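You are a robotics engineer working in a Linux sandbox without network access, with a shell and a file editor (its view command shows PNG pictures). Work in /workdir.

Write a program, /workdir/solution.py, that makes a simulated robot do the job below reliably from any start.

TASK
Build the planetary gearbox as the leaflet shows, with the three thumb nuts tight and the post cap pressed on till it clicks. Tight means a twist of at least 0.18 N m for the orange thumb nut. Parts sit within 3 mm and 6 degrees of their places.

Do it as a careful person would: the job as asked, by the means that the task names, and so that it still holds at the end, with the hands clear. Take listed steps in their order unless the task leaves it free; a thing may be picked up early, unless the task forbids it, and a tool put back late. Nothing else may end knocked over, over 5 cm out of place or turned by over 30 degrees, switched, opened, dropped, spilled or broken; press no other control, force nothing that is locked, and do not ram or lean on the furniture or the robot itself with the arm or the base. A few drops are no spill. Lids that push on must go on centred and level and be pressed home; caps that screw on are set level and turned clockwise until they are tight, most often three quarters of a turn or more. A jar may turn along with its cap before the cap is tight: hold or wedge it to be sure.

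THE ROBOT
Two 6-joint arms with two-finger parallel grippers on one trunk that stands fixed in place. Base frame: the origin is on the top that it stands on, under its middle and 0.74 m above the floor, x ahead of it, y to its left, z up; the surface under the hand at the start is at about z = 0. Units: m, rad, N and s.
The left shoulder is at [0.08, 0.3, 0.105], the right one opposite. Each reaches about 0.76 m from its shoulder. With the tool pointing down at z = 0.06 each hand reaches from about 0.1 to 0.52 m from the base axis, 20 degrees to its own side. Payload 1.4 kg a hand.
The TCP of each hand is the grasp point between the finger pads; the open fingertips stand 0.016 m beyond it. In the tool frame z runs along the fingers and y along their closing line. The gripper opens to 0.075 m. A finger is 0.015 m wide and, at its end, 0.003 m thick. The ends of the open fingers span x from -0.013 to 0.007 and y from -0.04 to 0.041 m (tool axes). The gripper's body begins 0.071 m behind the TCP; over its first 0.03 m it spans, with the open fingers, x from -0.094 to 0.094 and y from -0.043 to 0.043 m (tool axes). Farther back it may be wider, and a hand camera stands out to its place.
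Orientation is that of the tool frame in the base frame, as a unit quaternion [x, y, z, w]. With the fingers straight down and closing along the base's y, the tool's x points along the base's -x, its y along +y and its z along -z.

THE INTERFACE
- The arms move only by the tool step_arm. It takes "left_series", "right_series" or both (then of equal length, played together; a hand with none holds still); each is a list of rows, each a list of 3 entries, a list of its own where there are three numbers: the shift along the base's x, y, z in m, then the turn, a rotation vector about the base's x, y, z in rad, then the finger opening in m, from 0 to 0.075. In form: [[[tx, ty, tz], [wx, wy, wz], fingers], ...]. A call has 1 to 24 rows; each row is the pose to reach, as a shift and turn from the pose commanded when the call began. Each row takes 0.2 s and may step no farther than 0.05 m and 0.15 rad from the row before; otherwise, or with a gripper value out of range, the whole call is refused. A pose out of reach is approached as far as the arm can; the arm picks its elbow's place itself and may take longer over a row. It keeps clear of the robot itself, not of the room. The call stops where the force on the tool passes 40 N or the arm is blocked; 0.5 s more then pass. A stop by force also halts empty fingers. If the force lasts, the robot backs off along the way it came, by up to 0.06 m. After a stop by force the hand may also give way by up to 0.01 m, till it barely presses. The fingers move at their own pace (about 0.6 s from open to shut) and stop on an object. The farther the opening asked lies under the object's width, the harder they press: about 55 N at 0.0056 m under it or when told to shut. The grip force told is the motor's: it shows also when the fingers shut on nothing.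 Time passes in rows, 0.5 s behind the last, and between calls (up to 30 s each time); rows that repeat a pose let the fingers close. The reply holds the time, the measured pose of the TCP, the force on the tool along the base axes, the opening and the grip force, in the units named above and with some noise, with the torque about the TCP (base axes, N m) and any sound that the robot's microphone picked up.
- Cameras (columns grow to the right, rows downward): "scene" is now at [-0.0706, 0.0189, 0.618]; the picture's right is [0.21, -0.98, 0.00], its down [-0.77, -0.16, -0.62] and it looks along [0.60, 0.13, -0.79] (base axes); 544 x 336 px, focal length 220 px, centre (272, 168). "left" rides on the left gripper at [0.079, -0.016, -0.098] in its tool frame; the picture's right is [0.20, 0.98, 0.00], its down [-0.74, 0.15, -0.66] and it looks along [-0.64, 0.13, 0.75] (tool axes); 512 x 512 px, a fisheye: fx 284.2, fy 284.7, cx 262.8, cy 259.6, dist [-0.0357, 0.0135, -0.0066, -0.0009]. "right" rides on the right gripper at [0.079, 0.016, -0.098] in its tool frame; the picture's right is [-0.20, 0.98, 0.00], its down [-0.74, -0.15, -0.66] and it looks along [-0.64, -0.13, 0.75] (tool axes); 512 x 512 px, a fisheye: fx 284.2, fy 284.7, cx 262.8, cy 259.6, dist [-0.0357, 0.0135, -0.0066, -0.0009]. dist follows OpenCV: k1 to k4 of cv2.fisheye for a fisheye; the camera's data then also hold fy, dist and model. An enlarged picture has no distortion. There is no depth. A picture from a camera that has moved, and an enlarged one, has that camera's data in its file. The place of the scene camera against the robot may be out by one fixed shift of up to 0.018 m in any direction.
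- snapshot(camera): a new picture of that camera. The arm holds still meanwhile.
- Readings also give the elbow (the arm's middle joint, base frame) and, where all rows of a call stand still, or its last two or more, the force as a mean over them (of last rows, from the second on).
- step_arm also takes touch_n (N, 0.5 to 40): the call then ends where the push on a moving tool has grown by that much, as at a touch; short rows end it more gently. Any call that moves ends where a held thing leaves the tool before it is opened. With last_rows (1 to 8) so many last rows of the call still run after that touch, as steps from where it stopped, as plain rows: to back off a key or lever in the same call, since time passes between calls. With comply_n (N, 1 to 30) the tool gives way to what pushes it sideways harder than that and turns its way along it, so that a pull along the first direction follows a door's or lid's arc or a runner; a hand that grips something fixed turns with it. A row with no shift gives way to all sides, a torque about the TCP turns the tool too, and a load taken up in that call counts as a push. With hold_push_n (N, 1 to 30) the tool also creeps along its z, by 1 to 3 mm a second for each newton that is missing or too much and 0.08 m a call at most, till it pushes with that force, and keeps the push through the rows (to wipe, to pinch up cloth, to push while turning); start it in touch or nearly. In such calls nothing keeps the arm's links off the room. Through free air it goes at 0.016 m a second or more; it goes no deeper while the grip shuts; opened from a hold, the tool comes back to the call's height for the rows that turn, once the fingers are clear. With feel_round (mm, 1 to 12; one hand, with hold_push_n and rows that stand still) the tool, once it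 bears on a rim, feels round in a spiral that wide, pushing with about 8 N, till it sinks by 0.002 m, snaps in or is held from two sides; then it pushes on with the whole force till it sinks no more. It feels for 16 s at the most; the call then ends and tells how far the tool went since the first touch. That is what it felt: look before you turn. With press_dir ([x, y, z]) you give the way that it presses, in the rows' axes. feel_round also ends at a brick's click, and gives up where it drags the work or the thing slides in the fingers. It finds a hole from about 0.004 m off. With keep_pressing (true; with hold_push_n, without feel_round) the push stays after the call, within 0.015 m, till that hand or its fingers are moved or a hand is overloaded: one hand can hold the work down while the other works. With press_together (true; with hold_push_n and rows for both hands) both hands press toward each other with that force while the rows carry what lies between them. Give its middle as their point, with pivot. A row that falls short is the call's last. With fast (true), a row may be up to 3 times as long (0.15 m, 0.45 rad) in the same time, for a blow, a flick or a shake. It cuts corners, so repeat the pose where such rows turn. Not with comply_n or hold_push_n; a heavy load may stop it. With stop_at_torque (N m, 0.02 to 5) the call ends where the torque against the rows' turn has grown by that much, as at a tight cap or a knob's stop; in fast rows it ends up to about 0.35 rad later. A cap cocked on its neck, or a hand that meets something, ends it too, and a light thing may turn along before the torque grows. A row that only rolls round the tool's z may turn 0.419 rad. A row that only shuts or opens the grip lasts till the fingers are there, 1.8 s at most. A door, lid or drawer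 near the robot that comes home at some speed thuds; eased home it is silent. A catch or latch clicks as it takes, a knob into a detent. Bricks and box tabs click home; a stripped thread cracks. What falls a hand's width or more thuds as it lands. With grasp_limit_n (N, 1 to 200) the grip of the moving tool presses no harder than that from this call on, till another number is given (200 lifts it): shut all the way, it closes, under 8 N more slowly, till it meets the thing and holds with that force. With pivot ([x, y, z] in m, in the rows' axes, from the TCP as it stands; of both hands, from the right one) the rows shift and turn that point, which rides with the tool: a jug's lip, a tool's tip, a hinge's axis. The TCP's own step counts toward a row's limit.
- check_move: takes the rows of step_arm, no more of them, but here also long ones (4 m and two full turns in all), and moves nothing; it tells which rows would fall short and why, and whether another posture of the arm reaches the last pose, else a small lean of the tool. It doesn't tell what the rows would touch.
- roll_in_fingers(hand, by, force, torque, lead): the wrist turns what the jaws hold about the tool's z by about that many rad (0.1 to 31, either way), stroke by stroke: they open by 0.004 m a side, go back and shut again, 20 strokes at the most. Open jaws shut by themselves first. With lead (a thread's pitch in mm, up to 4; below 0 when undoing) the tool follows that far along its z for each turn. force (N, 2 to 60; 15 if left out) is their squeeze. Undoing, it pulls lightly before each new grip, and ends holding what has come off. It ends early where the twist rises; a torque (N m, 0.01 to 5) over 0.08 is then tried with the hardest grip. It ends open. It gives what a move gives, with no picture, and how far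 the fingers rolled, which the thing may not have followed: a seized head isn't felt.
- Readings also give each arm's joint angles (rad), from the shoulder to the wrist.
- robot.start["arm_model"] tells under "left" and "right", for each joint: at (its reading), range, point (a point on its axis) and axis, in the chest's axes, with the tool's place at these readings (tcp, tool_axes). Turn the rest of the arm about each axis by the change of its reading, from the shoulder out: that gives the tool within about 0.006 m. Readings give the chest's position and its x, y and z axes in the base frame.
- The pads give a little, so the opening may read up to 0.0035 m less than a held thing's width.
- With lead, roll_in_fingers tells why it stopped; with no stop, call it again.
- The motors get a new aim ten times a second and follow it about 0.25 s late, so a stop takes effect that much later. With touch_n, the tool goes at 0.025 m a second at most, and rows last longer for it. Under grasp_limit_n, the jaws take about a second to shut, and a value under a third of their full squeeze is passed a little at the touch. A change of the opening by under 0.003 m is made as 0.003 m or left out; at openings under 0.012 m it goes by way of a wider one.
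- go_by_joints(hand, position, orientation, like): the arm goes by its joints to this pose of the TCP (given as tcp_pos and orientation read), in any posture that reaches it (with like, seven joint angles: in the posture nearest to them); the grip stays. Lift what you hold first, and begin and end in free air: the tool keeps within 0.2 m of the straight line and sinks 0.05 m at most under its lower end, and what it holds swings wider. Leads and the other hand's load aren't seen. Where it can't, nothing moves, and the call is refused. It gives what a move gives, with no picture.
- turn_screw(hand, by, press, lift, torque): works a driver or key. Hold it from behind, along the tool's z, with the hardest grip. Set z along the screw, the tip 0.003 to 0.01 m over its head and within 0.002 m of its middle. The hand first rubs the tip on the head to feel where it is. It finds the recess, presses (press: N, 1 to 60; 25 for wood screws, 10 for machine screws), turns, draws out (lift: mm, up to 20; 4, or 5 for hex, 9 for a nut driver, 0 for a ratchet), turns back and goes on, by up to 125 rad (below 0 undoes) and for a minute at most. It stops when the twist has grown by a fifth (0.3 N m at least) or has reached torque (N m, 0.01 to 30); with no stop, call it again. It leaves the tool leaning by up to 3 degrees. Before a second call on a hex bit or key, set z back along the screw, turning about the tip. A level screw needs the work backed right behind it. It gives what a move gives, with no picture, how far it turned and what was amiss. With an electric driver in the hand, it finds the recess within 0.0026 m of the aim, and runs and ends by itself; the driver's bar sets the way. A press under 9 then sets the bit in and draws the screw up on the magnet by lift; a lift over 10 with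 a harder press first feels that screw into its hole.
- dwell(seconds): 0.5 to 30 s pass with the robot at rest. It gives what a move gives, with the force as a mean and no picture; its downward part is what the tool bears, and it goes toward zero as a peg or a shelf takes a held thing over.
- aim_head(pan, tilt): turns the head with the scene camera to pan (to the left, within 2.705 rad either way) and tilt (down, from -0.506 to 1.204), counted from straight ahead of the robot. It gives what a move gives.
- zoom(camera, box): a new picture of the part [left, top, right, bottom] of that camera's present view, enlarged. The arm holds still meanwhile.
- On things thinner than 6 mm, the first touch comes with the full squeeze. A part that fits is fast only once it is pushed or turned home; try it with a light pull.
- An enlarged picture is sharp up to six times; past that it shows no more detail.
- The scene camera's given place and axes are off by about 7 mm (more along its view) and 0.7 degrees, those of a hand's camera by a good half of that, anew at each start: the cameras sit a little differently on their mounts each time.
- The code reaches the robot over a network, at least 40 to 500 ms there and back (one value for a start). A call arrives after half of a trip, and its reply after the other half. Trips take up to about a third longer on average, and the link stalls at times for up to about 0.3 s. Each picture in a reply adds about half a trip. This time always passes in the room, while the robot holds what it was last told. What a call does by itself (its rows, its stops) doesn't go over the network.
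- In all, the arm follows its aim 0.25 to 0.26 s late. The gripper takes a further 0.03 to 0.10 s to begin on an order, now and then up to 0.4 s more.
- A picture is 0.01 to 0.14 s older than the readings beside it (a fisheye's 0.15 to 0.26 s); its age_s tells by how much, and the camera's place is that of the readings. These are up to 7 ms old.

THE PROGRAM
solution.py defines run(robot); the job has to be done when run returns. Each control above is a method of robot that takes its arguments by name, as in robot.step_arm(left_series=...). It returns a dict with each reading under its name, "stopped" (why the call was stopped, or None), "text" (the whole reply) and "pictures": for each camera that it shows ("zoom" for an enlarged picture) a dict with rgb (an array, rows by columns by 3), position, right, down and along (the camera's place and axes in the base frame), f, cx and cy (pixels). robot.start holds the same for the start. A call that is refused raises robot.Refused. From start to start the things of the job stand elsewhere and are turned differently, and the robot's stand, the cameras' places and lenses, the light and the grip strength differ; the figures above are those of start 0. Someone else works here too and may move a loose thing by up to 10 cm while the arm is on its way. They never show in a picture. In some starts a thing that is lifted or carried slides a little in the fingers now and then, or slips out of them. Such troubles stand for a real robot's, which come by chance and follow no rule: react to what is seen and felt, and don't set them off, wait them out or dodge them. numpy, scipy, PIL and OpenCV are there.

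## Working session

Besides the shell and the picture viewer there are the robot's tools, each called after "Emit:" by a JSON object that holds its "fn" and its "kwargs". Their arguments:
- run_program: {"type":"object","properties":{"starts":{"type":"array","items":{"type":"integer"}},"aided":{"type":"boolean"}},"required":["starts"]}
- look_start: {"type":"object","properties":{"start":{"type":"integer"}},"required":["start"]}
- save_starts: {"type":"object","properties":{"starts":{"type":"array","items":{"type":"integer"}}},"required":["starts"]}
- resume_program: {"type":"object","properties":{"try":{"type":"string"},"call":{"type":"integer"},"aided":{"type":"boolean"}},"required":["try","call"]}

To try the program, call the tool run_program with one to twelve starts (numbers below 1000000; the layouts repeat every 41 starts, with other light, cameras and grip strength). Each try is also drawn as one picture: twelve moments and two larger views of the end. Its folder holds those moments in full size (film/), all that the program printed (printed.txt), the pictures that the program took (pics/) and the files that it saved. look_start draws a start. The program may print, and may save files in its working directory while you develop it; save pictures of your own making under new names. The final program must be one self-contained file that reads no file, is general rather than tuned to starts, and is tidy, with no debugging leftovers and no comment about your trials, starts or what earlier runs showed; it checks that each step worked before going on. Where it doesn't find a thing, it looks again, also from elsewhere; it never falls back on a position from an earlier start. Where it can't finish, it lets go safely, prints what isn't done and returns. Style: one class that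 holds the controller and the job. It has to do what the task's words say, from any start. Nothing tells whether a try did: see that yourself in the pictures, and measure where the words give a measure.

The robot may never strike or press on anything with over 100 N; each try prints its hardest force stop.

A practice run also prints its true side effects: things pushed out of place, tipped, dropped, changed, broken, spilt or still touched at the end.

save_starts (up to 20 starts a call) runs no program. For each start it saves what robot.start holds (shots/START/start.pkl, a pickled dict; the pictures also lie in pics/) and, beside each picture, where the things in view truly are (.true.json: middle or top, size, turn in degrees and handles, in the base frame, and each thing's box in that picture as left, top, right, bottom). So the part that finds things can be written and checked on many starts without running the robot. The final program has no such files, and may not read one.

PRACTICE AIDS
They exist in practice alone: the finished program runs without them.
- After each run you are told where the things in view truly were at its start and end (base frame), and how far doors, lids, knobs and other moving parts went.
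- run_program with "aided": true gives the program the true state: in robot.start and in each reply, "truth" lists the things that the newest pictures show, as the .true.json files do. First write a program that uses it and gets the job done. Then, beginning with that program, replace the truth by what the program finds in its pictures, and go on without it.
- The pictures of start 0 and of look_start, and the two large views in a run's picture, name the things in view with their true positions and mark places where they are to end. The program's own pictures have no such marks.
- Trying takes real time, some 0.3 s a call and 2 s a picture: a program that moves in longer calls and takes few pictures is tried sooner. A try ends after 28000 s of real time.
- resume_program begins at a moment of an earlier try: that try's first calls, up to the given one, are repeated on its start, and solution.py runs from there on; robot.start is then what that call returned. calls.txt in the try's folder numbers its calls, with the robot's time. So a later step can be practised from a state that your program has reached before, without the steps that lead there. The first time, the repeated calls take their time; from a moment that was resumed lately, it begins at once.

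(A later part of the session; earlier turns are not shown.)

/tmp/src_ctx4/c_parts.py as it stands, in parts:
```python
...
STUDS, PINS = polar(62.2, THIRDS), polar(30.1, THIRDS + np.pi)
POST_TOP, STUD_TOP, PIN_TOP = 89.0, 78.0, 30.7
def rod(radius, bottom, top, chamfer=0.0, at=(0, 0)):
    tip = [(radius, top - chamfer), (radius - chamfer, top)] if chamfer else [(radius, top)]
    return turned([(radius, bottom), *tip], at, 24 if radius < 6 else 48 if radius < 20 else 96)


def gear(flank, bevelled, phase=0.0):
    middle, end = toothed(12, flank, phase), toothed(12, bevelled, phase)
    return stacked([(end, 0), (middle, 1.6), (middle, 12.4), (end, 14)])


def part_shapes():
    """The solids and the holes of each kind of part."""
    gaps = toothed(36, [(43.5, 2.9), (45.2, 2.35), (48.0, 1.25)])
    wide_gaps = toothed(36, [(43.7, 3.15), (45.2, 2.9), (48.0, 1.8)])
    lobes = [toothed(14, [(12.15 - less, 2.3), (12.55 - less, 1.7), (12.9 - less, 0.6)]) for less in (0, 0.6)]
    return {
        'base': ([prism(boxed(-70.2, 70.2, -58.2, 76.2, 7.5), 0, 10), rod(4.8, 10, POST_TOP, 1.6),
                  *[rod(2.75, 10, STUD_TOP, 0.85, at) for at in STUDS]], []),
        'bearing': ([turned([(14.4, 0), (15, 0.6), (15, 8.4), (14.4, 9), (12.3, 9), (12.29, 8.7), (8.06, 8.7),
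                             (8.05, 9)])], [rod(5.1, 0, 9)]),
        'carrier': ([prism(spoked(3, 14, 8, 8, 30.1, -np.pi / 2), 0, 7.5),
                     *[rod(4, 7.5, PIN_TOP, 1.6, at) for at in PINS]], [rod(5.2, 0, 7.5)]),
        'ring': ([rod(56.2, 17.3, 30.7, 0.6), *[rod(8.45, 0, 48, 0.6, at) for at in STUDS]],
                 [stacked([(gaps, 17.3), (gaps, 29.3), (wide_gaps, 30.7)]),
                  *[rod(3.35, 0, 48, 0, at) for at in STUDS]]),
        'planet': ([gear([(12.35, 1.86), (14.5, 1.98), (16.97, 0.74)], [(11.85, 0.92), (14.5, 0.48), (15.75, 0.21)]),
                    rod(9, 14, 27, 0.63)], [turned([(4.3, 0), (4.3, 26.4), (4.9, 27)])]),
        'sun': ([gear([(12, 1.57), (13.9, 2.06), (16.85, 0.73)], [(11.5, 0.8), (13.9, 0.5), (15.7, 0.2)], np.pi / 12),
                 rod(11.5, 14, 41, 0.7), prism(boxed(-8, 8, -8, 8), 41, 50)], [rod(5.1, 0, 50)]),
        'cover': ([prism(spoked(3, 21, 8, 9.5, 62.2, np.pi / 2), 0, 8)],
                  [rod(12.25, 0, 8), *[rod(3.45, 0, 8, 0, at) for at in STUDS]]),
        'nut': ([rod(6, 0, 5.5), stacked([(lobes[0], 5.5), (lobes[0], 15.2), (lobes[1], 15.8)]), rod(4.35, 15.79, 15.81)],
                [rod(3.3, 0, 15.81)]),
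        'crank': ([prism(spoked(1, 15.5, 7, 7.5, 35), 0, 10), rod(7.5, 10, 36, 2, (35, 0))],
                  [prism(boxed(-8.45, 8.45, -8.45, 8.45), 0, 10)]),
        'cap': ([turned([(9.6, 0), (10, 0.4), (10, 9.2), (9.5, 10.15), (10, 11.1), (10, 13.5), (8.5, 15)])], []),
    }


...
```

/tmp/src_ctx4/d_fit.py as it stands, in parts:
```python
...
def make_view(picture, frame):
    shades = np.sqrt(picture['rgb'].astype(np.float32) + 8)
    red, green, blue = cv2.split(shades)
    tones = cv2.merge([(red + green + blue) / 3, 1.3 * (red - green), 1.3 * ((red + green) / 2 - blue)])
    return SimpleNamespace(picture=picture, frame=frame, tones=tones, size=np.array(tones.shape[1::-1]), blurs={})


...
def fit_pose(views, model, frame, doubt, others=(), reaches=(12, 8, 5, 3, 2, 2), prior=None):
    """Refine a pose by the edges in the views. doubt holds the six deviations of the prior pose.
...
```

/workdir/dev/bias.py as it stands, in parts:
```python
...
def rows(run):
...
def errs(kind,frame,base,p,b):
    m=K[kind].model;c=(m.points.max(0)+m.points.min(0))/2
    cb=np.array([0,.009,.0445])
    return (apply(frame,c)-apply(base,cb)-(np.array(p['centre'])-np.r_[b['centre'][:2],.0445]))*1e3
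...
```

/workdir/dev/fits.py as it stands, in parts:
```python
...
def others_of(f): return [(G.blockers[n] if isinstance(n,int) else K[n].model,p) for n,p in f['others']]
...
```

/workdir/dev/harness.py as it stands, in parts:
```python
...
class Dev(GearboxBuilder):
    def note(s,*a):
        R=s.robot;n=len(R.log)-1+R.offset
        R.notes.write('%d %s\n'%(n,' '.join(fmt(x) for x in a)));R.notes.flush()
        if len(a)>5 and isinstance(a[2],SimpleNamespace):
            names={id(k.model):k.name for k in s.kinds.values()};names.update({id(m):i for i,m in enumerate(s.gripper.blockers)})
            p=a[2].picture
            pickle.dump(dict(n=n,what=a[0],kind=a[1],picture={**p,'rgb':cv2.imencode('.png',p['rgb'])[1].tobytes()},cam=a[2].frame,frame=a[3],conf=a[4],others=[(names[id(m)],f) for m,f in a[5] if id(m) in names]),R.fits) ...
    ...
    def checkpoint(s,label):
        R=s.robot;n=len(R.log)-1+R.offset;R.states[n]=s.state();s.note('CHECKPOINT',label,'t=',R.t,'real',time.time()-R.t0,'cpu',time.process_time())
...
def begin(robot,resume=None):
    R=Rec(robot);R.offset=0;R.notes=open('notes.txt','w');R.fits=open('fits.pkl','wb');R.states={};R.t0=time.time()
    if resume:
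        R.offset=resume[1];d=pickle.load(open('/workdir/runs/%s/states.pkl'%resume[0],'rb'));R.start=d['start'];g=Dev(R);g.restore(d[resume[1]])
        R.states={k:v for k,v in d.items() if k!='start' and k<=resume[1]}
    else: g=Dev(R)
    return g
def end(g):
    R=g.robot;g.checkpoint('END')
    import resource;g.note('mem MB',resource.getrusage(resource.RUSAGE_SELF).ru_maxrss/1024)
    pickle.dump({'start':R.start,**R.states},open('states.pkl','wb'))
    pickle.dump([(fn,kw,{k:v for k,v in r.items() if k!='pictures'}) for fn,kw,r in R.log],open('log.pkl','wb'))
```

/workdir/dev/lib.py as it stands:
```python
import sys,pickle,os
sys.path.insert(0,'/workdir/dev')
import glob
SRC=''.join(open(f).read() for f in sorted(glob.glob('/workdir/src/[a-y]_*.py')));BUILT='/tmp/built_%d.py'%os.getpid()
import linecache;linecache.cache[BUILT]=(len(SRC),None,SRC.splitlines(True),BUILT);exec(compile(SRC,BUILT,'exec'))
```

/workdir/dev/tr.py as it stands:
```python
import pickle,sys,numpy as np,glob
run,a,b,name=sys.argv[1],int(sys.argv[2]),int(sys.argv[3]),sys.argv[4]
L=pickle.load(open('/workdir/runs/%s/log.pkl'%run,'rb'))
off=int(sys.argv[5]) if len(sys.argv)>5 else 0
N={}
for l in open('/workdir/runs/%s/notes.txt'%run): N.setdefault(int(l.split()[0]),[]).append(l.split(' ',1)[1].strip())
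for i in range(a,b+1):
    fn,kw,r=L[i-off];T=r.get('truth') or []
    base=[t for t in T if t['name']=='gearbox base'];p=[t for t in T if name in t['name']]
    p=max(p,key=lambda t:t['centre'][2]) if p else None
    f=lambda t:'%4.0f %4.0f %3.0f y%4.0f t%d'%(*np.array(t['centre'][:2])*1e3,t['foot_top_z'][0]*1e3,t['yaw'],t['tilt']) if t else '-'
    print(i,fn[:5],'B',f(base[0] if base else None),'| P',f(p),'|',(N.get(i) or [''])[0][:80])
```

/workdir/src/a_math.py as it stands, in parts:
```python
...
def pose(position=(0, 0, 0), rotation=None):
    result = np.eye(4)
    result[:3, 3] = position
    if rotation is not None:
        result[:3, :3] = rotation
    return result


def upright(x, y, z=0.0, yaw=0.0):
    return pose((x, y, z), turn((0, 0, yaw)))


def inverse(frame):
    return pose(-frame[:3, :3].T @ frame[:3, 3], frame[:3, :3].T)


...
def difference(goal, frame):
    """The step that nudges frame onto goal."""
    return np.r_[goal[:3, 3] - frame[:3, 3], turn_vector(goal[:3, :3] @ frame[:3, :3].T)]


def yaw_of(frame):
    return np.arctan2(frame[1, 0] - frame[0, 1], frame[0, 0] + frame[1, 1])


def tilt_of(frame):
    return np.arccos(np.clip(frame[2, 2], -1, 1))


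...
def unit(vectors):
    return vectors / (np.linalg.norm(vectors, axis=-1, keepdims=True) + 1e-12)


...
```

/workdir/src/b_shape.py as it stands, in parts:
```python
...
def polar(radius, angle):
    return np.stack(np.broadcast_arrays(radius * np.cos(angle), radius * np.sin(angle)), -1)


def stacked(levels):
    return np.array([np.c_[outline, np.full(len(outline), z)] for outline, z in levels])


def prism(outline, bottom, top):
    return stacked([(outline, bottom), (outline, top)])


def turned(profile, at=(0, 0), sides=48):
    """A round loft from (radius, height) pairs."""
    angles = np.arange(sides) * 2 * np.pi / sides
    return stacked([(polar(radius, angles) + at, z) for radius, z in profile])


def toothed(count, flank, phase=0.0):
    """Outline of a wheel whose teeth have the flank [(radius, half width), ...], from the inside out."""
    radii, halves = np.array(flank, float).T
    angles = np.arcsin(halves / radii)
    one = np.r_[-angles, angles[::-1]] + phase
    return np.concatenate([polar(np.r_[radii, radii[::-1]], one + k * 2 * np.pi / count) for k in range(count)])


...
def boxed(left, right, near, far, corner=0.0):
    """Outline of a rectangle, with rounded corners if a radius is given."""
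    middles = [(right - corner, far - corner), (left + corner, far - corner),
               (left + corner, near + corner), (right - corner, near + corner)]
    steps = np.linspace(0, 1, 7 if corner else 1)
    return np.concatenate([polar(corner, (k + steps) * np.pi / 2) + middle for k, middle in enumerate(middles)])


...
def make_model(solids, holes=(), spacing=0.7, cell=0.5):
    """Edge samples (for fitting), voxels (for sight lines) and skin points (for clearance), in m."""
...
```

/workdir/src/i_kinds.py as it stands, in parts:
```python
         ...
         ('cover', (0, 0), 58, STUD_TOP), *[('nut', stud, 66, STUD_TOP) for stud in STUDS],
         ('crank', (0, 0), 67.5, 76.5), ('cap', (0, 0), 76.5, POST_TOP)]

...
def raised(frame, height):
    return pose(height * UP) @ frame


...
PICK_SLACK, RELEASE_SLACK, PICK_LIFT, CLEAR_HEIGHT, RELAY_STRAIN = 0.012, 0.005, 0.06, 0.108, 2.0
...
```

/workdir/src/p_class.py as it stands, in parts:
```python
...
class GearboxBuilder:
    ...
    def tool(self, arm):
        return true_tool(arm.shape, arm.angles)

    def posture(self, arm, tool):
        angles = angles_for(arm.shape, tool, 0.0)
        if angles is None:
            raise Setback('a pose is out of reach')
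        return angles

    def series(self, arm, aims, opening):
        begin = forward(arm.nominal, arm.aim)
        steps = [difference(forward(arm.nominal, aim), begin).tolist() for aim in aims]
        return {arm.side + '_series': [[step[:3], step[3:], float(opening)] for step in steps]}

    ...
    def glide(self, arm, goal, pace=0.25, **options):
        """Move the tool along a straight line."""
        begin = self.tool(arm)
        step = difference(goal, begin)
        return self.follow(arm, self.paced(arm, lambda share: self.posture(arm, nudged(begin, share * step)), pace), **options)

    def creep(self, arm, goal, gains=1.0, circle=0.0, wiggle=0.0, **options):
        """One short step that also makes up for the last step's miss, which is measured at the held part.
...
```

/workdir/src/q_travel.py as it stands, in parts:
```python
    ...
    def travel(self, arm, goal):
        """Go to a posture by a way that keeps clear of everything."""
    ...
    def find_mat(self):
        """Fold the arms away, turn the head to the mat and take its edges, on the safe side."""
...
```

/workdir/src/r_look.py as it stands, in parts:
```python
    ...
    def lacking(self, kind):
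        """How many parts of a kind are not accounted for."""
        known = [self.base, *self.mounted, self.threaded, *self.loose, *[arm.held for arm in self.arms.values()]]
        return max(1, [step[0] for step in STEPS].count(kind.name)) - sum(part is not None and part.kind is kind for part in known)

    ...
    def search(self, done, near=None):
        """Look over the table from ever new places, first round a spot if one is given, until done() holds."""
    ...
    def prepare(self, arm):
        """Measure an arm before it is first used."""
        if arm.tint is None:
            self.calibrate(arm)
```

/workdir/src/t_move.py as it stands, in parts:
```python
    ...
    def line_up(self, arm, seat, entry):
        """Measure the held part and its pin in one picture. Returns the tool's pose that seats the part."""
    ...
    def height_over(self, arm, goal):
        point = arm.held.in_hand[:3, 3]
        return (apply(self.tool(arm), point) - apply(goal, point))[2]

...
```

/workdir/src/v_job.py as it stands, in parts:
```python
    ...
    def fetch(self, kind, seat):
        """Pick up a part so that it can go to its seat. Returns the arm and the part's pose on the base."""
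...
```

```bash
cd /workdir; cat src/b_shape.py | sed -n 1,119p; cat > dev/bias2.py <<'E'
exec(open('/workdir/dev/bias.py').read().split("if __name__=='__main__':\n  for run")[0])
R=[]
for run in ['031_start97','031_start87','031_start85','031_start83','031_start88']: R+=[(run,*r) for r in rows(run)]
S=part_shapes()
for kind in sys.argv[1].split(','):
    rs=[r for r in R if r[1]['kind']==kind][::(3 if kind=='nut' else 1)]
    for grow in (-0.1,0,0.1,0.2):
        def g(l):
            l=l.copy();r=np.linalg.norm(l[...,:2],axis=-1,keepdims=True);l[...,:2]*=(r+grow)/r;return l
        m=make_model([g(l) for l in S[kind][0]],S[kind][1]);E=[]
        for run,f,fine,p,b in rs:
            v=make_view(f['picture'],f['cam']);fr,c=fit_pose([v],m,f['frame'],(0.002,0.002,0.001,0.05,0.05,0.05),others_of(f))
            e=errs(kind,fr,fine['frame'],p,b);h=unit((fr[:3,3]-f['cam'][:3,3])[:2]);E.append([e[:2]@h,e[2],c,np.degrees(tilt_of(fr))-p['tilt']])
        print(kind,grow,len(E),np.mean(E,0),np.std(E,0))
E
python dev/bias2.py nut,sun,planet,bearing,cap
```

```text
# ---------------------------------------------------------------- solids
# A loft is a stack of closed outlines (levels by corners by x, y, z), from the bottom up, in mm.

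def polar(radius, angle):
    return np.stack(np.broadcast_arrays(radius * np.cos(angle), radius * np.sin(angle)), -1)


def stacked(levels):
    return np.array([np.c_[outline, np.full(len(outline), z)] for outline, z in levels])


def prism(outline, bottom, top):
    return stacked([(outline, bottom), (outline, top)])


def turned(profile, at=(0, 0), sides=48):
    """A round loft from (radius, height) pairs."""
    angles = np.arange(sides) * 2 * np.pi / sides
    return stacked([(polar(radius, angles) + at, z) for radius, z in profile])


def toothed(count, flank, phase=0.0):
    """Outline of a wheel whose teeth have the flank [(radius, half width), ...], from the inside out."""
    radii, halves = np.array(flank, float).T
    angles = np.arcsin(halves / radii)
    one = np.r_[-angles, angles[::-1]] + phase
    return np.concatenate([polar(np.r_[radii, radii[::-1]], one + k * 2 * np.pi / count) for k in range(count)])


def spoked(count, hub, half, end, length, phase=0.0):
    """Outline of a hub with flat spokes that end in discs."""
    root, neck = np.arcsin(half / hub), np.pi - np.arcsin(min(half / end, 1))
    if end <= half:
        neck = np.pi / 2
    spoke = np.concatenate([polar(end, np.linspace(-neck, neck, 21)) + (length, 0),
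                            polar(hub, np.linspace(root, 2 * np.pi / count - root, 3 + 36 // count))])
    return np.concatenate([spoke @ turn((0, 0, phase + k * 2 * np.pi / count))[:2, :2].T for k in range(count)])


def boxed(left, right, near, far, corner=0.0):
    """Outline of a rectangle, with rounded corners if a radius is given."""
    middles = [(right - corner, far - corner), (left + corner, far - corner),
               (left + corner, near + corner), (right - corner, near + corner)]
    steps = np.linspace(0, 1, 7 if corner else 1)
    return np.concatenate([polar(corner, (k + steps) * np.pi / 2) + middle for k, middle in enumerate(middles)])


def loft_edges(loft, sign):
    """Ends and the two face normals of all edges of a loft; sign is -1 for a hole."""
    onward = np.roll(loft, -1, axis=1)
    sides = sign * unit(np.cross(onward[1:] - loft[:-1], loft[1:] - onward[:-1]))
    cap = np.broadcast_to(UP, (1, *loft.shape[1:]))
    faces = np.concatenate([-cap, sides, cap])
    level = (loft, onward, faces[:-1], faces[1:])
    rising = (loft[:-1], loft[1:], sides, np.roll(sides, 1, axis=1))
    return [np.concatenate([a.reshape(-1, 3), b.reshape(-1, 3)]) for a, b in zip(level, rising)]


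def make_model(solids, holes=(), spacing=0.7, cell=0.5):
    """Edge samples (for fitting), voxels (for sight lines) and skin points (for clearance), in m."""
    lofts = [(loft, 1) for loft in solids] + [(loft, -1) for loft in holes]
    start, end, first, second = map(np.concatenate, zip(*[loft_edges(*item) for item in lofts]))
    length = np.linalg.norm(end - start, axis=1)
    marks = np.arange(spacing / 2, length.sum(), spacing)
    edge = np.searchsorted(np.cumsum(length), marks)
    share = (1 - (np.cumsum(length)[edge] - marks) / length[edge])[:, None]
    points = start[edge] * (1 - share) + end[edge] * share
    low = points.min(0) - 2 * cell
    size = np.ceil((points.max(0) - low) / cell).astype(int) + 3
    voxels = np.zeros(size[::-1], np.uint8)
    for loft, sign in lofts:
        heights = loft[:, 0, 2]
        for layer in range(size[2]):
            z = low[2] + layer * cell
            if heights[0] - (sign < 0) * cell <= z <= heights[-1] + (sign < 0) * cell:
                k = np.clip(np.searchsorted(heights, z), 1, len(heights) - 1)
                part = np.clip((z - heights[k - 1]) / (heights[k] - heights[k - 1] + 1e-9), 0, 1)
                outline = loft[k - 1, :, :2] * (1 - part) + loft[k, :, :2] * part
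                corners = np.round((outline - low[:2]) / cell * 16).astype(np.int32)
                cv2.fillPoly(voxels[layer], [corners], int(sign > 0), shift=4)
    core = np.array([cv2.erode(layer, np.ones((3, 3), np.uint8)) for layer in voxels]) > 0
    inner = core & np.roll(core, 1, 0) & np.roll(core, -1, 0)
    skin = np.argwhere((voxels > 0) & ~inner)[:, ::-1] * cell + low
    return SimpleNamespace(
        points=points * MM, along=unit(end - start)[edge], first=first[edge], second=second[edge],
        crease=np.sum(first * second, 1)[edge] < 0.88, voxels=core, low=low * MM, cell=cell * MM,
        high=(low + (size - 1) * cell) * MM, skin=thinned(skin * MM, 0.7 * MM))


def thinned(points, spacing):
    """One point of each cube of that size."""
    cubes = np.floor((points - points.min(0)) / spacing).astype(np.int64)
    return points[np.unique(cubes @ [1, 1 << 20, 1 << 40], return_index=True)[1]]


def filled(model, points):
    """Whether points in the model's frame lie in its material."""
    index = np.rint((points - model.low) / model.cell).astype(int)
    index = np.clip(index, 0, np.array(model.voxels.shape[::-1]) - 1)
    return model.voxels[index[..., 2], index[..., 1], index[..., 0]]


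def hidden_by(model, points, eye):
    """Whether the model blocks the lines from points to the eye, all in the model's frame."""
    way = unit(eye - points)
    bounds = (np.stack([model.low, model.high])[:, None] - points) / np.where(np.abs(way) < 1e-9, 1e-9, way)
    enter = np.maximum(bounds.min(0).max(1), 1.2 * MM)
    leave = np.minimum(bounds.max(0).min(1), np.linalg.norm(eye - points, axis=1))
    hidden = np.zeros(len(points), bool)
    stride = 2 * model.cell
    while True:
        todo = np.flatnonzero((enter < leave) & ~hidden)
        if not len(todo):
            return hidden
        steps = enter[todo, None] + stride * np.arange(16)
        hidden[todo] = filled(model, points[todo, None] + way[todo, None] * steps[..., None]).any(1)
        enter[todo] += 16 * stride

nut -0.1 12 [-0.74  1.02  0.82  0.25] [0.41 0.34 0.02 0.3 ]
nut 0 12 [-0.45  0.71  0.82  0.21] [0.41 0.33 0.01 0.27]
nut 0.1 12 [-0.15  0.38  0.8   0.4 ] [0.4  0.33 0.02 0.32]
nut 0.2 12 [0.03 0.15 0.78 0.72] [0.42 0.35 0.02 0.32]
sun -0.1 8 [-1.74  1.54  0.73  0.  ] [0.19 0.38 0.   0.43]
sun 0 8 [-1.26  1.    0.74 -0.04] [0.19 0.39 0.01 0.32]
sun 0.1 8 [-0.74  0.43  0.74  0.06] [0.19 0.39 0.01 0.3 ]
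sun 0.2 8 [-0.27 -0.09  0.74  0.29] [0.21 0.39 0.01 0.31]
planet -0.1 19 [-0.74  1.    0.63  0.19] [0.46 0.27 0.04 0.37]
planet 0 19 [-0.27  0.43  0.63  0.11] [0.45 0.26 0.03 0.33]
planet 0.1 19 [ 0.2  -0.14  0.63  0.22] [0.45 0.27 0.04 0.36]
planet 0.2 19 [ 0.64 -0.66  0.63  0.42] [0.45 0.29 0.03 0.42]
bearing -0.1 18 [-0.05 -0.09  0.69 -0.4 ] [0.39 0.43 0.03 1.33]
bearing 0 18 [ 0.25 -0.44  0.67 -0.67] [0.37 0.41 0.03 1.27]
bearing 0.1 18 [ 0.65 -0.9   0.66 -0.73] [0.36 0.43 0.02 1.05]
bearing 0.2 18 [ 0.85 -1.13  0.63 -0.65] [0.52 0.56 0.04 0.74]
cap -0.1 2 [ 0.32 -0.46  0.64  0.29] [0.18 0.23 0.01 0.48]
cap 0 2 [ 0.46 -0.54  0.72  0.12] [0.14 0.18 0.   0.44]
cap 0.1 2 [ 0.74 -0.84  0.7  -0.01] [0.19 0.26 0.01 0.42]
cap 0.2 2 [ 1.08 -1.27  0.71 -0.19] [0.19 0.25 0.   0.38]
```

```bash
cd /workdir; cat > dev/bias3.py <<'E'
exec(open('/workdir/dev/bias.py').read().split("if __name__=='__main__':\n  for run")[0])
R=[]
for run in ['031_start97','031_start87','031_start85','031_start83','031_start88']: R+=[(run,*r) for r in rows(run)]
def test(kind,label,shape):
    rs=[r for r in R if r[1]['kind']==kind][::(3 if kind=='nut' else 1)]
    m=make_model(*shape);E=[]
    for run,f,fine,p,b in rs:
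        v=make_view(f['picture'],f['cam']);fr,c=fit_pose([v],m,f['frame'],(0.002,0.002,0.001,0.05,0.05,0.05),others_of(f))
        fr,c=fit_pose([v],m,fr,(0.002,0.002,0.001,0.05,0.05,0.05),others_of(f))
        e=errs(kind,fr,fine['frame'],p,b);h=unit((fr[:3,3]-f['cam'][:3,3])[:2]);E.append([e[:2]@h,e[2],c,np.degrees(tilt_of(fr))-p['tilt']])
    print(kind,label,len(E),np.mean(E,0),np.std(E,0))
def nut(g,top,r,neck=5.5):
    lobes = [toothed(14, [(12.15+g - less, 2.3), (12.55+g - less, 1.7), (12.9+g - less, 0.6)]) for less in (0, 0.6)]
    return ([rod(r, 0, neck), stacked([(lobes[0], neck), (lobes[0], top-.6), (lobes[1], top)]), rod(4.35, top-.01, top+.01)],[rod(3.3, 0, top+.01)])
for a in [(0,16,6),(.1,16,6),(.1,15.8,6),(.1,16,6,5.7),(.15,16,6.1,5.6)]: test('nut',a,nut(*a))
def bearing(R,r1,r2,d,hole=5.1): return ([turned([(R-.6, 0), (R, 0.6), (R, 8.4), (R-.6, 9), (r1, 9), (r1-.01, 9-d), (r2+.01, 9-d),(r2, 9)])], [rod(hole, 0, 9)])
for a in [(15,12.3,8.05,.3),(14.9,12.3,8.05,.3),(15,12.2,8,.3),(14.95,12.2,8,.3,5.05),(15,12.3,8.05,.6),(15,12.3,8.05,.05)]: test('bearing',a,bearing(*a))
E
python dev/bias3.py; python dev/fits.py 031_start88 183,196 2 1; cp /tmp/m.png /tmp/m1.png
```

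```text
nut (0, 16, 6) 12 [-0.08  0.2   0.81  0.2 ] [0.4  0.32 0.02 0.25]
nut (0.1, 16, 6) 12 [ 0.25 -0.14  0.8   0.29] [0.37 0.32 0.02 0.34]
nut (0.1, 15.8, 6) 12 [-0.16  0.41  0.81  0.41] [0.36 0.34 0.02 0.36]
nut (0.1, 16, 6, 5.7) 12 [-0.22  0.26  0.81  0.44] [0.36 0.35 0.02 0.38]
nut (0.15, 16, 6.1, 5.6) 12 [ 0.19 -0.12  0.81  0.46] [0.36 0.34 0.02 0.42]
bearing (15, 12.3, 8.05, 0.3) 18 [ 0.26 -0.45  0.67 -0.63] [0.36 0.42 0.03 1.3 ]
bearing (14.9, 12.3, 8.05, 0.3) 18 [ 0.19 -0.38  0.68 -0.71] [0.36 0.35 0.02 1.17]
bearing (15, 12.2, 8, 0.3) 18 [-0.17 -0.01  0.66 -0.55] [0.41 0.44 0.03 1.32]
bearing (14.95, 12.2, 8, 0.3, 5.05) 18 [-0.13 -0.01  0.67 -0.51] [0.43 0.44 0.03 1.35]
bearing (15, 12.3, 8.05, 0.6) 18 [ 0.04  0.03  0.66 -0.56] [0.34 0.57 0.02 0.76]
bearing (15, 12.3, 8.05, 0.05) 18 [ 0.07 -0.48  0.65 -0.6 ] [0.32 0.49 0.04 0.74]
```

View /tmp/m1.png

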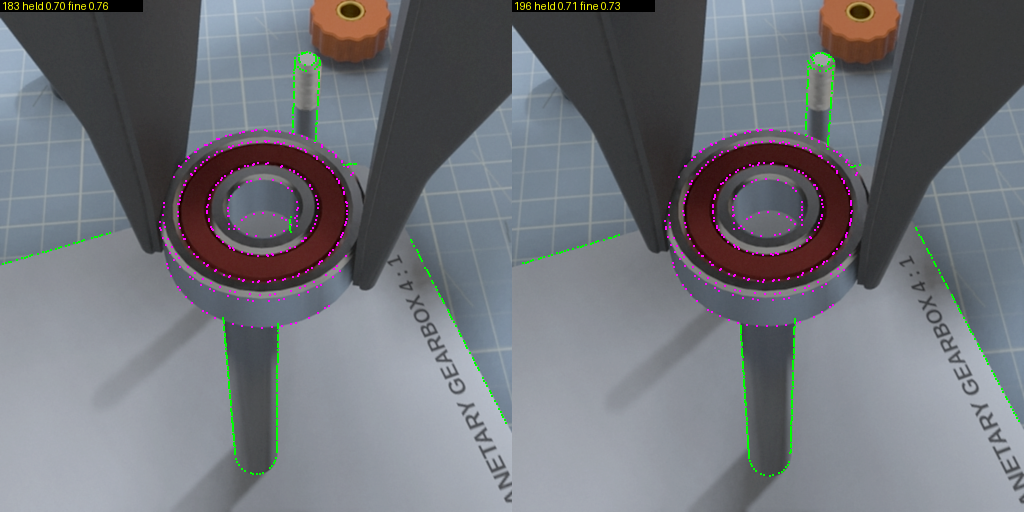

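```bash
cd /workdir; cat > dev/bias4.py <<'E'
exec(open('/workdir/dev/bias3.py').read().split("def nut(")[0])
def bearing(R,c,r1,r2,d,hole,hc,H=9): return ([turned([(R-c, 0), (R, c), (R, H-c), (R-c, H), (r1, H), (r1-.01, H-d), (r2+.01, H-d),(r2, H)])], [turned([(hole+hc,0),(hole,hc),(hole,H-hc),(hole+hc,H)])])
rs=[r for r in R if r[1]['kind']=='bearing'][::2];V=[make_view(r[1]['picture'],r[1]['cam']) for r in rs]
def score(a):
    m=make_model(*bearing(*a));E=[]
    for (run,f,fine,p,b),v in zip(rs,V):
        fr,c=fit_pose([v],m,f['frame'],(0.002,0.002,0.001,0.05,0.05,0.05),others_of(f),(8,5,3,2,2))
        e=errs('bearing',fr,fine['frame'],p,b);h=unit((fr[:3,3]-f['cam'][:3,3])[:2]);E.append([e[:2]@h,e[2],c,np.degrees(tilt_of(fr))-p['tilt']])
    return np.mean(E,0),np.std(E,0)
a=np.array([15,.9,12.3,8.05,.3,5.05,.7]);best=score(a);print(a,best)
for step in (.2,.1):
  for i in (1,6,4,2,3,5,0):
    for s in (step,-step):
        while True:
            b=a.copy();b[i]+=s
            if b.min()<.02: break
            sc=score(b)
            if sc[0][2]>best[0][2]+.001: a,best=b,sc;print(a,best,flush=True)
            else: break
E
timeout 550 python dev/bias4.py
```

```text
[15.    0.9  12.3   8.05  0.3   5.05  0.7 ] (array([ 0.13, -0.45,  0.61, -0.24]), array([0.38, 0.32, 0.03, 1.  ]))
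[15.    1.1  12.3   8.05  0.3   5.05  0.7 ] (array([-0.02, -0.44,  0.62, -0.28]), array([0.4 , 0.26, 0.02, 0.69]))
[15.    1.1  12.3   8.05  0.3   5.05  0.9 ] (array([ 0.01, -0.44,  0.63, -0.29]), array([0.4 , 0.28, 0.02, 0.81]))
[15.    1.1  12.4   8.05  0.3   5.05  0.9 ] (array([ 0.21, -0.75,  0.63, -0.29]), array([0.41, 0.32, 0.02, 0.6 ]))
[15.    1.1  12.4   7.95  0.3   5.05  0.9 ] (array([ 0.15, -0.63,  0.63, -0.26]), array([0.4 , 0.36, 0.02, 0.75]))
```

```bash
cd /workdir; python - <<'E'
p='src/c_parts.py';s=open(p).read()
s=s.replace("""        'bearing': ([turned([(14.4, 0), (15, 0.6), (15, 8.4), (14.4, 9), (12.3, 9), (12.29, 8.7), (8.06, 8.7),
                             (8.05, 9)])], [rod(5.1, 0, 9)]),""","""        'bearing': ([turned([(13.9, 0), (15, 1.1), (15, 7.9), (13.9, 9), (12.2, 9), (12.19, 8.7), (8.01, 8.7), (8, 9)])],
                    [turned([(5.95, 0), (5.05, 0.9), (5.05, 8.1), (5.95, 9)])]),""")
s=s.replace("[(12.15 - less, 2.3), (12.55 - less, 1.7), (12.9 - less, 0.6)]","[(12.2 - less, 2.3), (12.6 - less, 1.7), (12.95 - less, 0.6)]")
s=s.replace("stacked([(lobes[0], 5.5), (lobes[0], 15.2), (lobes[1], 15.8)]), rod(4.35, 15.79, 15.81)],\n                [rod(3.3, 0, 15.81)]","stacked([(lobes[0], 5.5), (lobes[0], 15.4), (lobes[1], 16)]), rod(4.35, 15.99, 16.01)],\n                [rod(3.3, 0, 16.01)]")
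s=s.replace("gear([(12.35, 1.86), (14.5, 1.98), (16.97, 0.74)], [(11.85, 0.92), (14.5, 0.48), (15.75, 0.21)]),\n                    rod(9, 14","gear([(12.4, 1.86), (14.55, 1.98), (17.05, 0.74)], [(11.9, 0.92), (14.55, 0.48), (15.8, 0.21)]),\n                    rod(9.07, 14")
s=s.replace("gear([(12, 1.57), (13.9, 2.06), (16.85, 0.73)], [(11.5, 0.8), (13.9, 0.5), (15.7, 0.2)], np.pi / 12),\n                 rod(11.5, 14, 41, 0.7), prism(boxed(-8, 8, -8, 8)","gear([(12.2, 1.57), (14.1, 2.06), (17.05, 0.73)], [(11.7, 0.8), (14.1, 0.5), (15.85, 0.2)], np.pi / 12),\n                 rod(11.67, 14, 41, 0.7), prism(boxed(-8.1, 8.1, -8.1, 8.1)")
open(p,'w').write(s)
p='src/i_kinds.py';s=open(p).read()
s=s.replace("('cap', (0, 0), 76.5, POST_TOP)","('cap', (0, 0), 79, POST_TOP)")
open(p,'w').write(s)
E
cat >> dev/bias3.py <<'E'
E
cat > dev/bias5.py <<'E'
exec(open('/workdir/dev/bias3.py').read().split("def nut(")[0])
S=part_shapes()
for k in ('bearing','nut','sun','planet'): test(k,'',S[k])
E
python dev/bias5.py
cat > solution.py <<'E'
exec(open('/workdir/dev/harness.py').read())
def tr(g,name):
    T=g.robot.log[-1][2].get('truth') or [];p=[t for t in T if name in t['name']]
    if not p: return '-'
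    p=max(p,key=lambda t:t['centre'][2]);return 'T %.0f %.0f %.0f t%d'%(*np.array(p['centre'][:2])*1e3,p['foot_top_z'][0]*1e3,p['tilt'])
def run(robot):
    g=begin(robot)
    try:
        g.find_mat();g.prepare(g.arms['left']);kind=g.kinds['nut']
        g.search(lambda: all(g.lacking(k)<=0 for k in g.kinds.values()))
        g.checkpoint('surveyed')
        seat=upright(*STUDS[0]*MM,.066);arm,seat=g.fetch(kind,seat);part=arm.held;entry=.078;rise=.012
        g.checkpoint('fetched')
        def st(label,goal,reply=None):
            point=pose(part.in_hand[:3,3]);g.note(label,'h %.1f'%((g.height_over(arm,goal)-rise)*1e3),difference(g.tool(arm)@point,goal@point),reply[arm.side+'_wrist_force'] if reply else '',tr(g,'nut'))
        for trial in range(12):
            seat=upright(*STUDS[trial%3]*MM,.066,yaw_of(seat))
            goal=g.base.pose@seat@inverse(part.in_hand)
            try:
                g.travel(arm,g.posture(arm,raised(goal,CLEAR_HEIGHT-.066)))
                goal=g.line_up(arm,seat,entry)
                g.glide(arm,raised(goal,rise+.011),.2)
                for h in (7,4,3): r=g.creep(arm,raised(goal,rise+h*MM),.8)
                st('hover',goal,r)
                goal=g.line_up(arm,seat,entry);st('seen',goal)
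                if trial<6:
                    r=g.creep(arm,raised(goal,rise+2*MM),.8);st('A2',goal,r)
                    for h in (0.5,-1.5,-3.5,-5):
                        r=g.creep(arm,raised(goal,rise+h*MM),(.6,.6,0) if h>0 else 0);st('A%g'%h,goal,r)
                        if g.height_over(arm,goal)<rise-2*MM: break
                else:
                    off=pose(np.r_[polar(2.5*MM,trial*1.05),0])
                    for h in (2.5,1.5): r=g.creep(arm,raised(off@goal,rise+h*MM),.8)
                    st('Boff',goal,r)
                    t0=time.time()
                    r=g.ask('step_arm',**g.series(arm,[arm.aim]*3,0.0),hold_push_n=9,feel_round=4,press_dir=[0,0,-1])
                    g.note('B text',round(time.time()-t0),[l for l in r['text'].split('\n') if not re.match('left|right|chest|head',l)],r['stopped'])
                    arm.aim,arm.goal=arm.angles.copy(),g.tool(arm);st('B',goal,r)
                g.note('RESULT',trial,g.height_over(arm,goal)<rise-2*MM)
                arm.goal=g.tool(arm);g.glide(arm,raised(g.tool(arm),.015),.15);st('up',goal)
                g.glide(arm,raised(goal,CLEAR_HEIGHT-.066));st('up',goal)
            except Setback as e:
                g.note('SETBACK',e)
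                if arm.held is None: break
    finally: end(g)
E
```

```text
bearing  18 [-0.3   0.16  0.62 -0.72] [0.35 0.32 0.03 0.97]
nut  12 [0.09 0.12 0.8  0.21] [0.39 0.33 0.02 0.28]
sun  8 [-0.24 -0.15  0.73  0.27] [0.2  0.37 0.01 0.31]
planet  19 [ 0.13 -0.06  0.63  0.19] [0.45 0.27 0.04 0.35]
```

Emit:
{"fn": "run_program", "kwargs": {"starts": [97,88,87], "aided": true}}

```text
start 97: the program ran to its end; ended at 484 s after 272 calls; force stops 0; side effects: gb nut0 is still touched; picture: runs/032_start97/film.png
truly, at the start (base frame, m): gearbox base middle [0.333, 0.185, 0.045], turned -86.0 degrees; sealed bearing middle [0.145, 0.185, 0.005], turned 172.0 degrees; planet carrier middle [0.268, 0.473, 0.016], turned 155.0 degrees; ring gear middle [0.452, 0.421, 0.024], turned -84.0 degrees; planet gear middle [0.295, 0.31, 0.014], turned -72.0 degrees; planet gear middle [0.161, 0.279, 0.014], turned 171.0 degrees; planet gear middle [0.303, 0.384, 0.014], turned 109.0 degrees; sun gear middle [0.242, 0.068, 0.025], turned -146.0 degrees; three-armed cover middle [0.151, -0.079, 0.004], turned -161.0 degrees; hand crank middle [0.313, 0.002, 0.018], turned -10.0 degrees; orange thumb nut middle [0.412, 0.04, 0.008], turned 17.0 degrees; orange thumb nut middle [0.477, 0.034, 0.008], turned 34.0 degrees; orange thumb nut middle [0.282, -0.049, 0.008], turned -8.0 degrees; post cap middle [0.494, 0.207, 0.008], turned -132.0 degrees; terminal plug middle [0.395, -0.298, 0.019], turned -90.0 degrees; yellow fuse middle [0.445, -0.298, 0.017], turned -90.0 degrees
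truly, at the end (base frame, m): gearbox base middle [0.333, 0.185, 0.045], turned -86.0 degrees; sealed bearing middle [0.145, 0.185, 0.005], turned 172.0 degrees; planet carrier middle [0.268, 0.473, 0.016], turned 155.0 degrees; ring gear middle [0.452, 0.421, 0.024], turned -84.0 degrees; planet gear middle [0.295, 0.31, 0.014], turned -72.0 degrees; planet gear middle [0.161, 0.279, 0.014], turned 171.0 degrees; planet gear middle [0.303, 0.384, 0.014], turned 109.0 degrees; sun gear middle [0.242, 0.068, 0.025], turned -146.0 degrees; three-armed cover middle [0.151, -0.079, 0.004], turned -161.0 degrees; hand crank middle [0.313, 0.002, 0.018], turned -10.0 degrees; orange thumb nut middle [0.298, 0.129, 0.115], turned 5.0 degrees; orange thumb nut middle [0.477, 0.034, 0.008], turned 34.0 degrees; orange thumb nut middle [0.282, -0.049, 0.008], turned -8.0 degrees; post cap middle [0.494, 0.207, 0.008], turned -132.0 degrees; leaflet middle [0.662, 0.216, 0.133], turned -87.0 degrees; driver module middle [0.295, -0.233, 0.019], turned -90.0 degrees

start 88: the program ran to its end; ended at 443 s after 299 calls; force stops 0; side effects: gb nut2 is still touched; picture: runs/032_start88/film.png
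truly, at the start (base frame, m): gearbox base middle [0.294, 0.044, 0.045], turned -76.0 degrees; sealed bearing middle [0.155, 0.215, 0.005], turned -125.0 degrees; planet carrier middle [0.148, 0.005, 0.016], turned -105.0 degrees; ring gear middle [0.389, 0.27, 0.024], turned 88.0 degrees; planet gear middle [0.162, 0.127, 0.014], turned 82.0 degrees; planet gear middle [0.285, 0.318, 0.014], turned 77.0 degrees; planet gear middle [0.258, 0.237, 0.014], turned -27.0 degrees; sun gear middle [0.175, -0.102, 0.025], turned 158.0 degrees; three-armed cover middle [0.362, -0.215, 0.004], turned 43.0 degrees; hand crank middle [0.16, -0.194, 0.018], turned 158.0 degrees; orange thumb nut middle [0.155, -0.324, 0.008], turned 100.0 degrees; orange thumb nut middle [0.436, -0.053, 0.008], turned 125.0 degrees; orange thumb nut middle [0.244, -0.095, 0.008], turned 93.0 degrees; post cap middle [0.331, -0.087, 0.008], turned 28.0 degrees; driver module middle [0.395, -0.383, 0.019], turned -90.0 degrees; driver module middle [0.345, -0.383, 0.019], turned -90.0 degrees
truly, at the end (base frame, m): gearbox base middle [0.294, 0.044, 0.045], turned -76.0 degrees; sealed bearing middle [0.155, 0.215, 0.005], turned -125.0 degrees; planet carrier middle [0.148, 0.005, 0.016], turned -105.0 degrees; ring gear middle [0.389, 0.27, 0.024], turned 88.0 degrees; planet gear middle [0.162, 0.127, 0.014], turned 82.0 degrees; planet gear middle [0.258, 0.237, 0.014], turned -27.0 degrees; sun gear middle [0.175, -0.102, 0.025], turned 158.0 degrees; three-armed cover middle [0.362, -0.215, 0.004], turned 43.0 degrees; hand crank middle [0.16, -0.194, 0.018], turned 158.0 degrees; orange thumb nut middle [0.155, -0.324, 0.008], turned 100.0 degrees; orange thumb nut middle [0.436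, -0.053, 0.008], turned 125.0 degrees; orange thumb nut middle [0.267, -0.019, 0.114], turned 136.0 degrees; post cap middle [0.331, -0.087, 0.008], turned 28.0 degrees; leaflet middle [0.603, 0.011, 0.133], turned -92.0 degrees; driver module middle [0.245, -0.383, 0.019], turned -90.0 degrees; driver module middle [0.295, -0.383, 0.019], turned -90.0 degrees

start 87: the program ran to its end; ended at 507 s after 278 calls; force stops 0; side effects: gb nut2 is still touched; picture: runs/032_start87/film.png
truly, at the start (base frame, m): gearbox base middle [0.31, 0.195, 0.045], turned -98.0 degrees; sealed bearing middle [0.291, 0.45, 0.005], turned 103.0 degrees; planet carrier middle [0.169, 0.268, 0.016], turned -108.0 degrees; ring gear middle [0.411, 0.421, 0.024], turned 86.0 degrees; planet gear middle [0.307, 0.54, 0.014], turned -11.0 degrees; planet gear middle [0.245, 0.394, 0.014], turned 166.0 degrees; planet gear middle [0.121, 0.505, 0.014], turned -114.0 degrees; sun gear middle [0.467, 0.211, 0.025], turned 153.0 degrees; three-armed cover middle [0.388, -0.064, 0.004], turned 157.0 degrees; hand crank middle [0.267, 0.019, 0.018], turned 103.0 degrees; orange thumb nut middle [0.26, -0.042, 0.008], turned -13.0 degrees; orange thumb nut middle [0.078, 0.158, 0.008], turned -107.0 degrees; orange thumb nut middle [0.452, 0.126, 0.008], turned 13.0 degrees; post cap middle [0.435, 0.296, 0.008], turned 36.0 degrees; yellow fuse middle [0.395, -0.248, 0.017], turned -90.0 degrees; radio module middle [0.445, -0.248, 0.024], turned -90.0 degrees
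truly, at the end (base frame, m): gearbox base middle [0.31, 0.194, 0.045], turned -96.0 degrees; sealed bearing middle [0.291, 0.45, 0.005], turned 103.0 degrees; planet carrier middle [0.169, 0.268, 0.016], turned -108.0 degrees; ring gear middle [0.411, 0.421, 0.024], turned 86.0 degrees; planet gear middle [0.307, 0.54, 0.014], turned -11.0 degrees; planet gear middle [0.245, 0.394, 0.014], turned 166.0 degrees; planet gear middle [0.121, 0.505, 0.014], turned -114.0 degrees; sun gear middle [0.467, 0.211, 0.025], turned 153.0 degrees; three-armed cover middle [0.388, -0.064, 0.004], turned 157.0 degrees; hand crank middle [0.267, 0.019, 0.018], turned 103.0 degrees; orange thumb nut middle [0.26, -0.042, 0.008], turned -13.0 degrees; orange thumb nut middle [0.078, 0.158, 0.008], turned -107.0 degrees; orange thumb nut middle [0.268, 0.147, 0.116], turned 114.0 degrees; post cap middle [0.435, 0.296, 0.008], turned 36.0 degrees; leaflet middle [0.604, 0.222, 0.133], turned -90.0 degrees; driver module middle [0.245, -0.183, 0.019], turned -90.0 degrees
```

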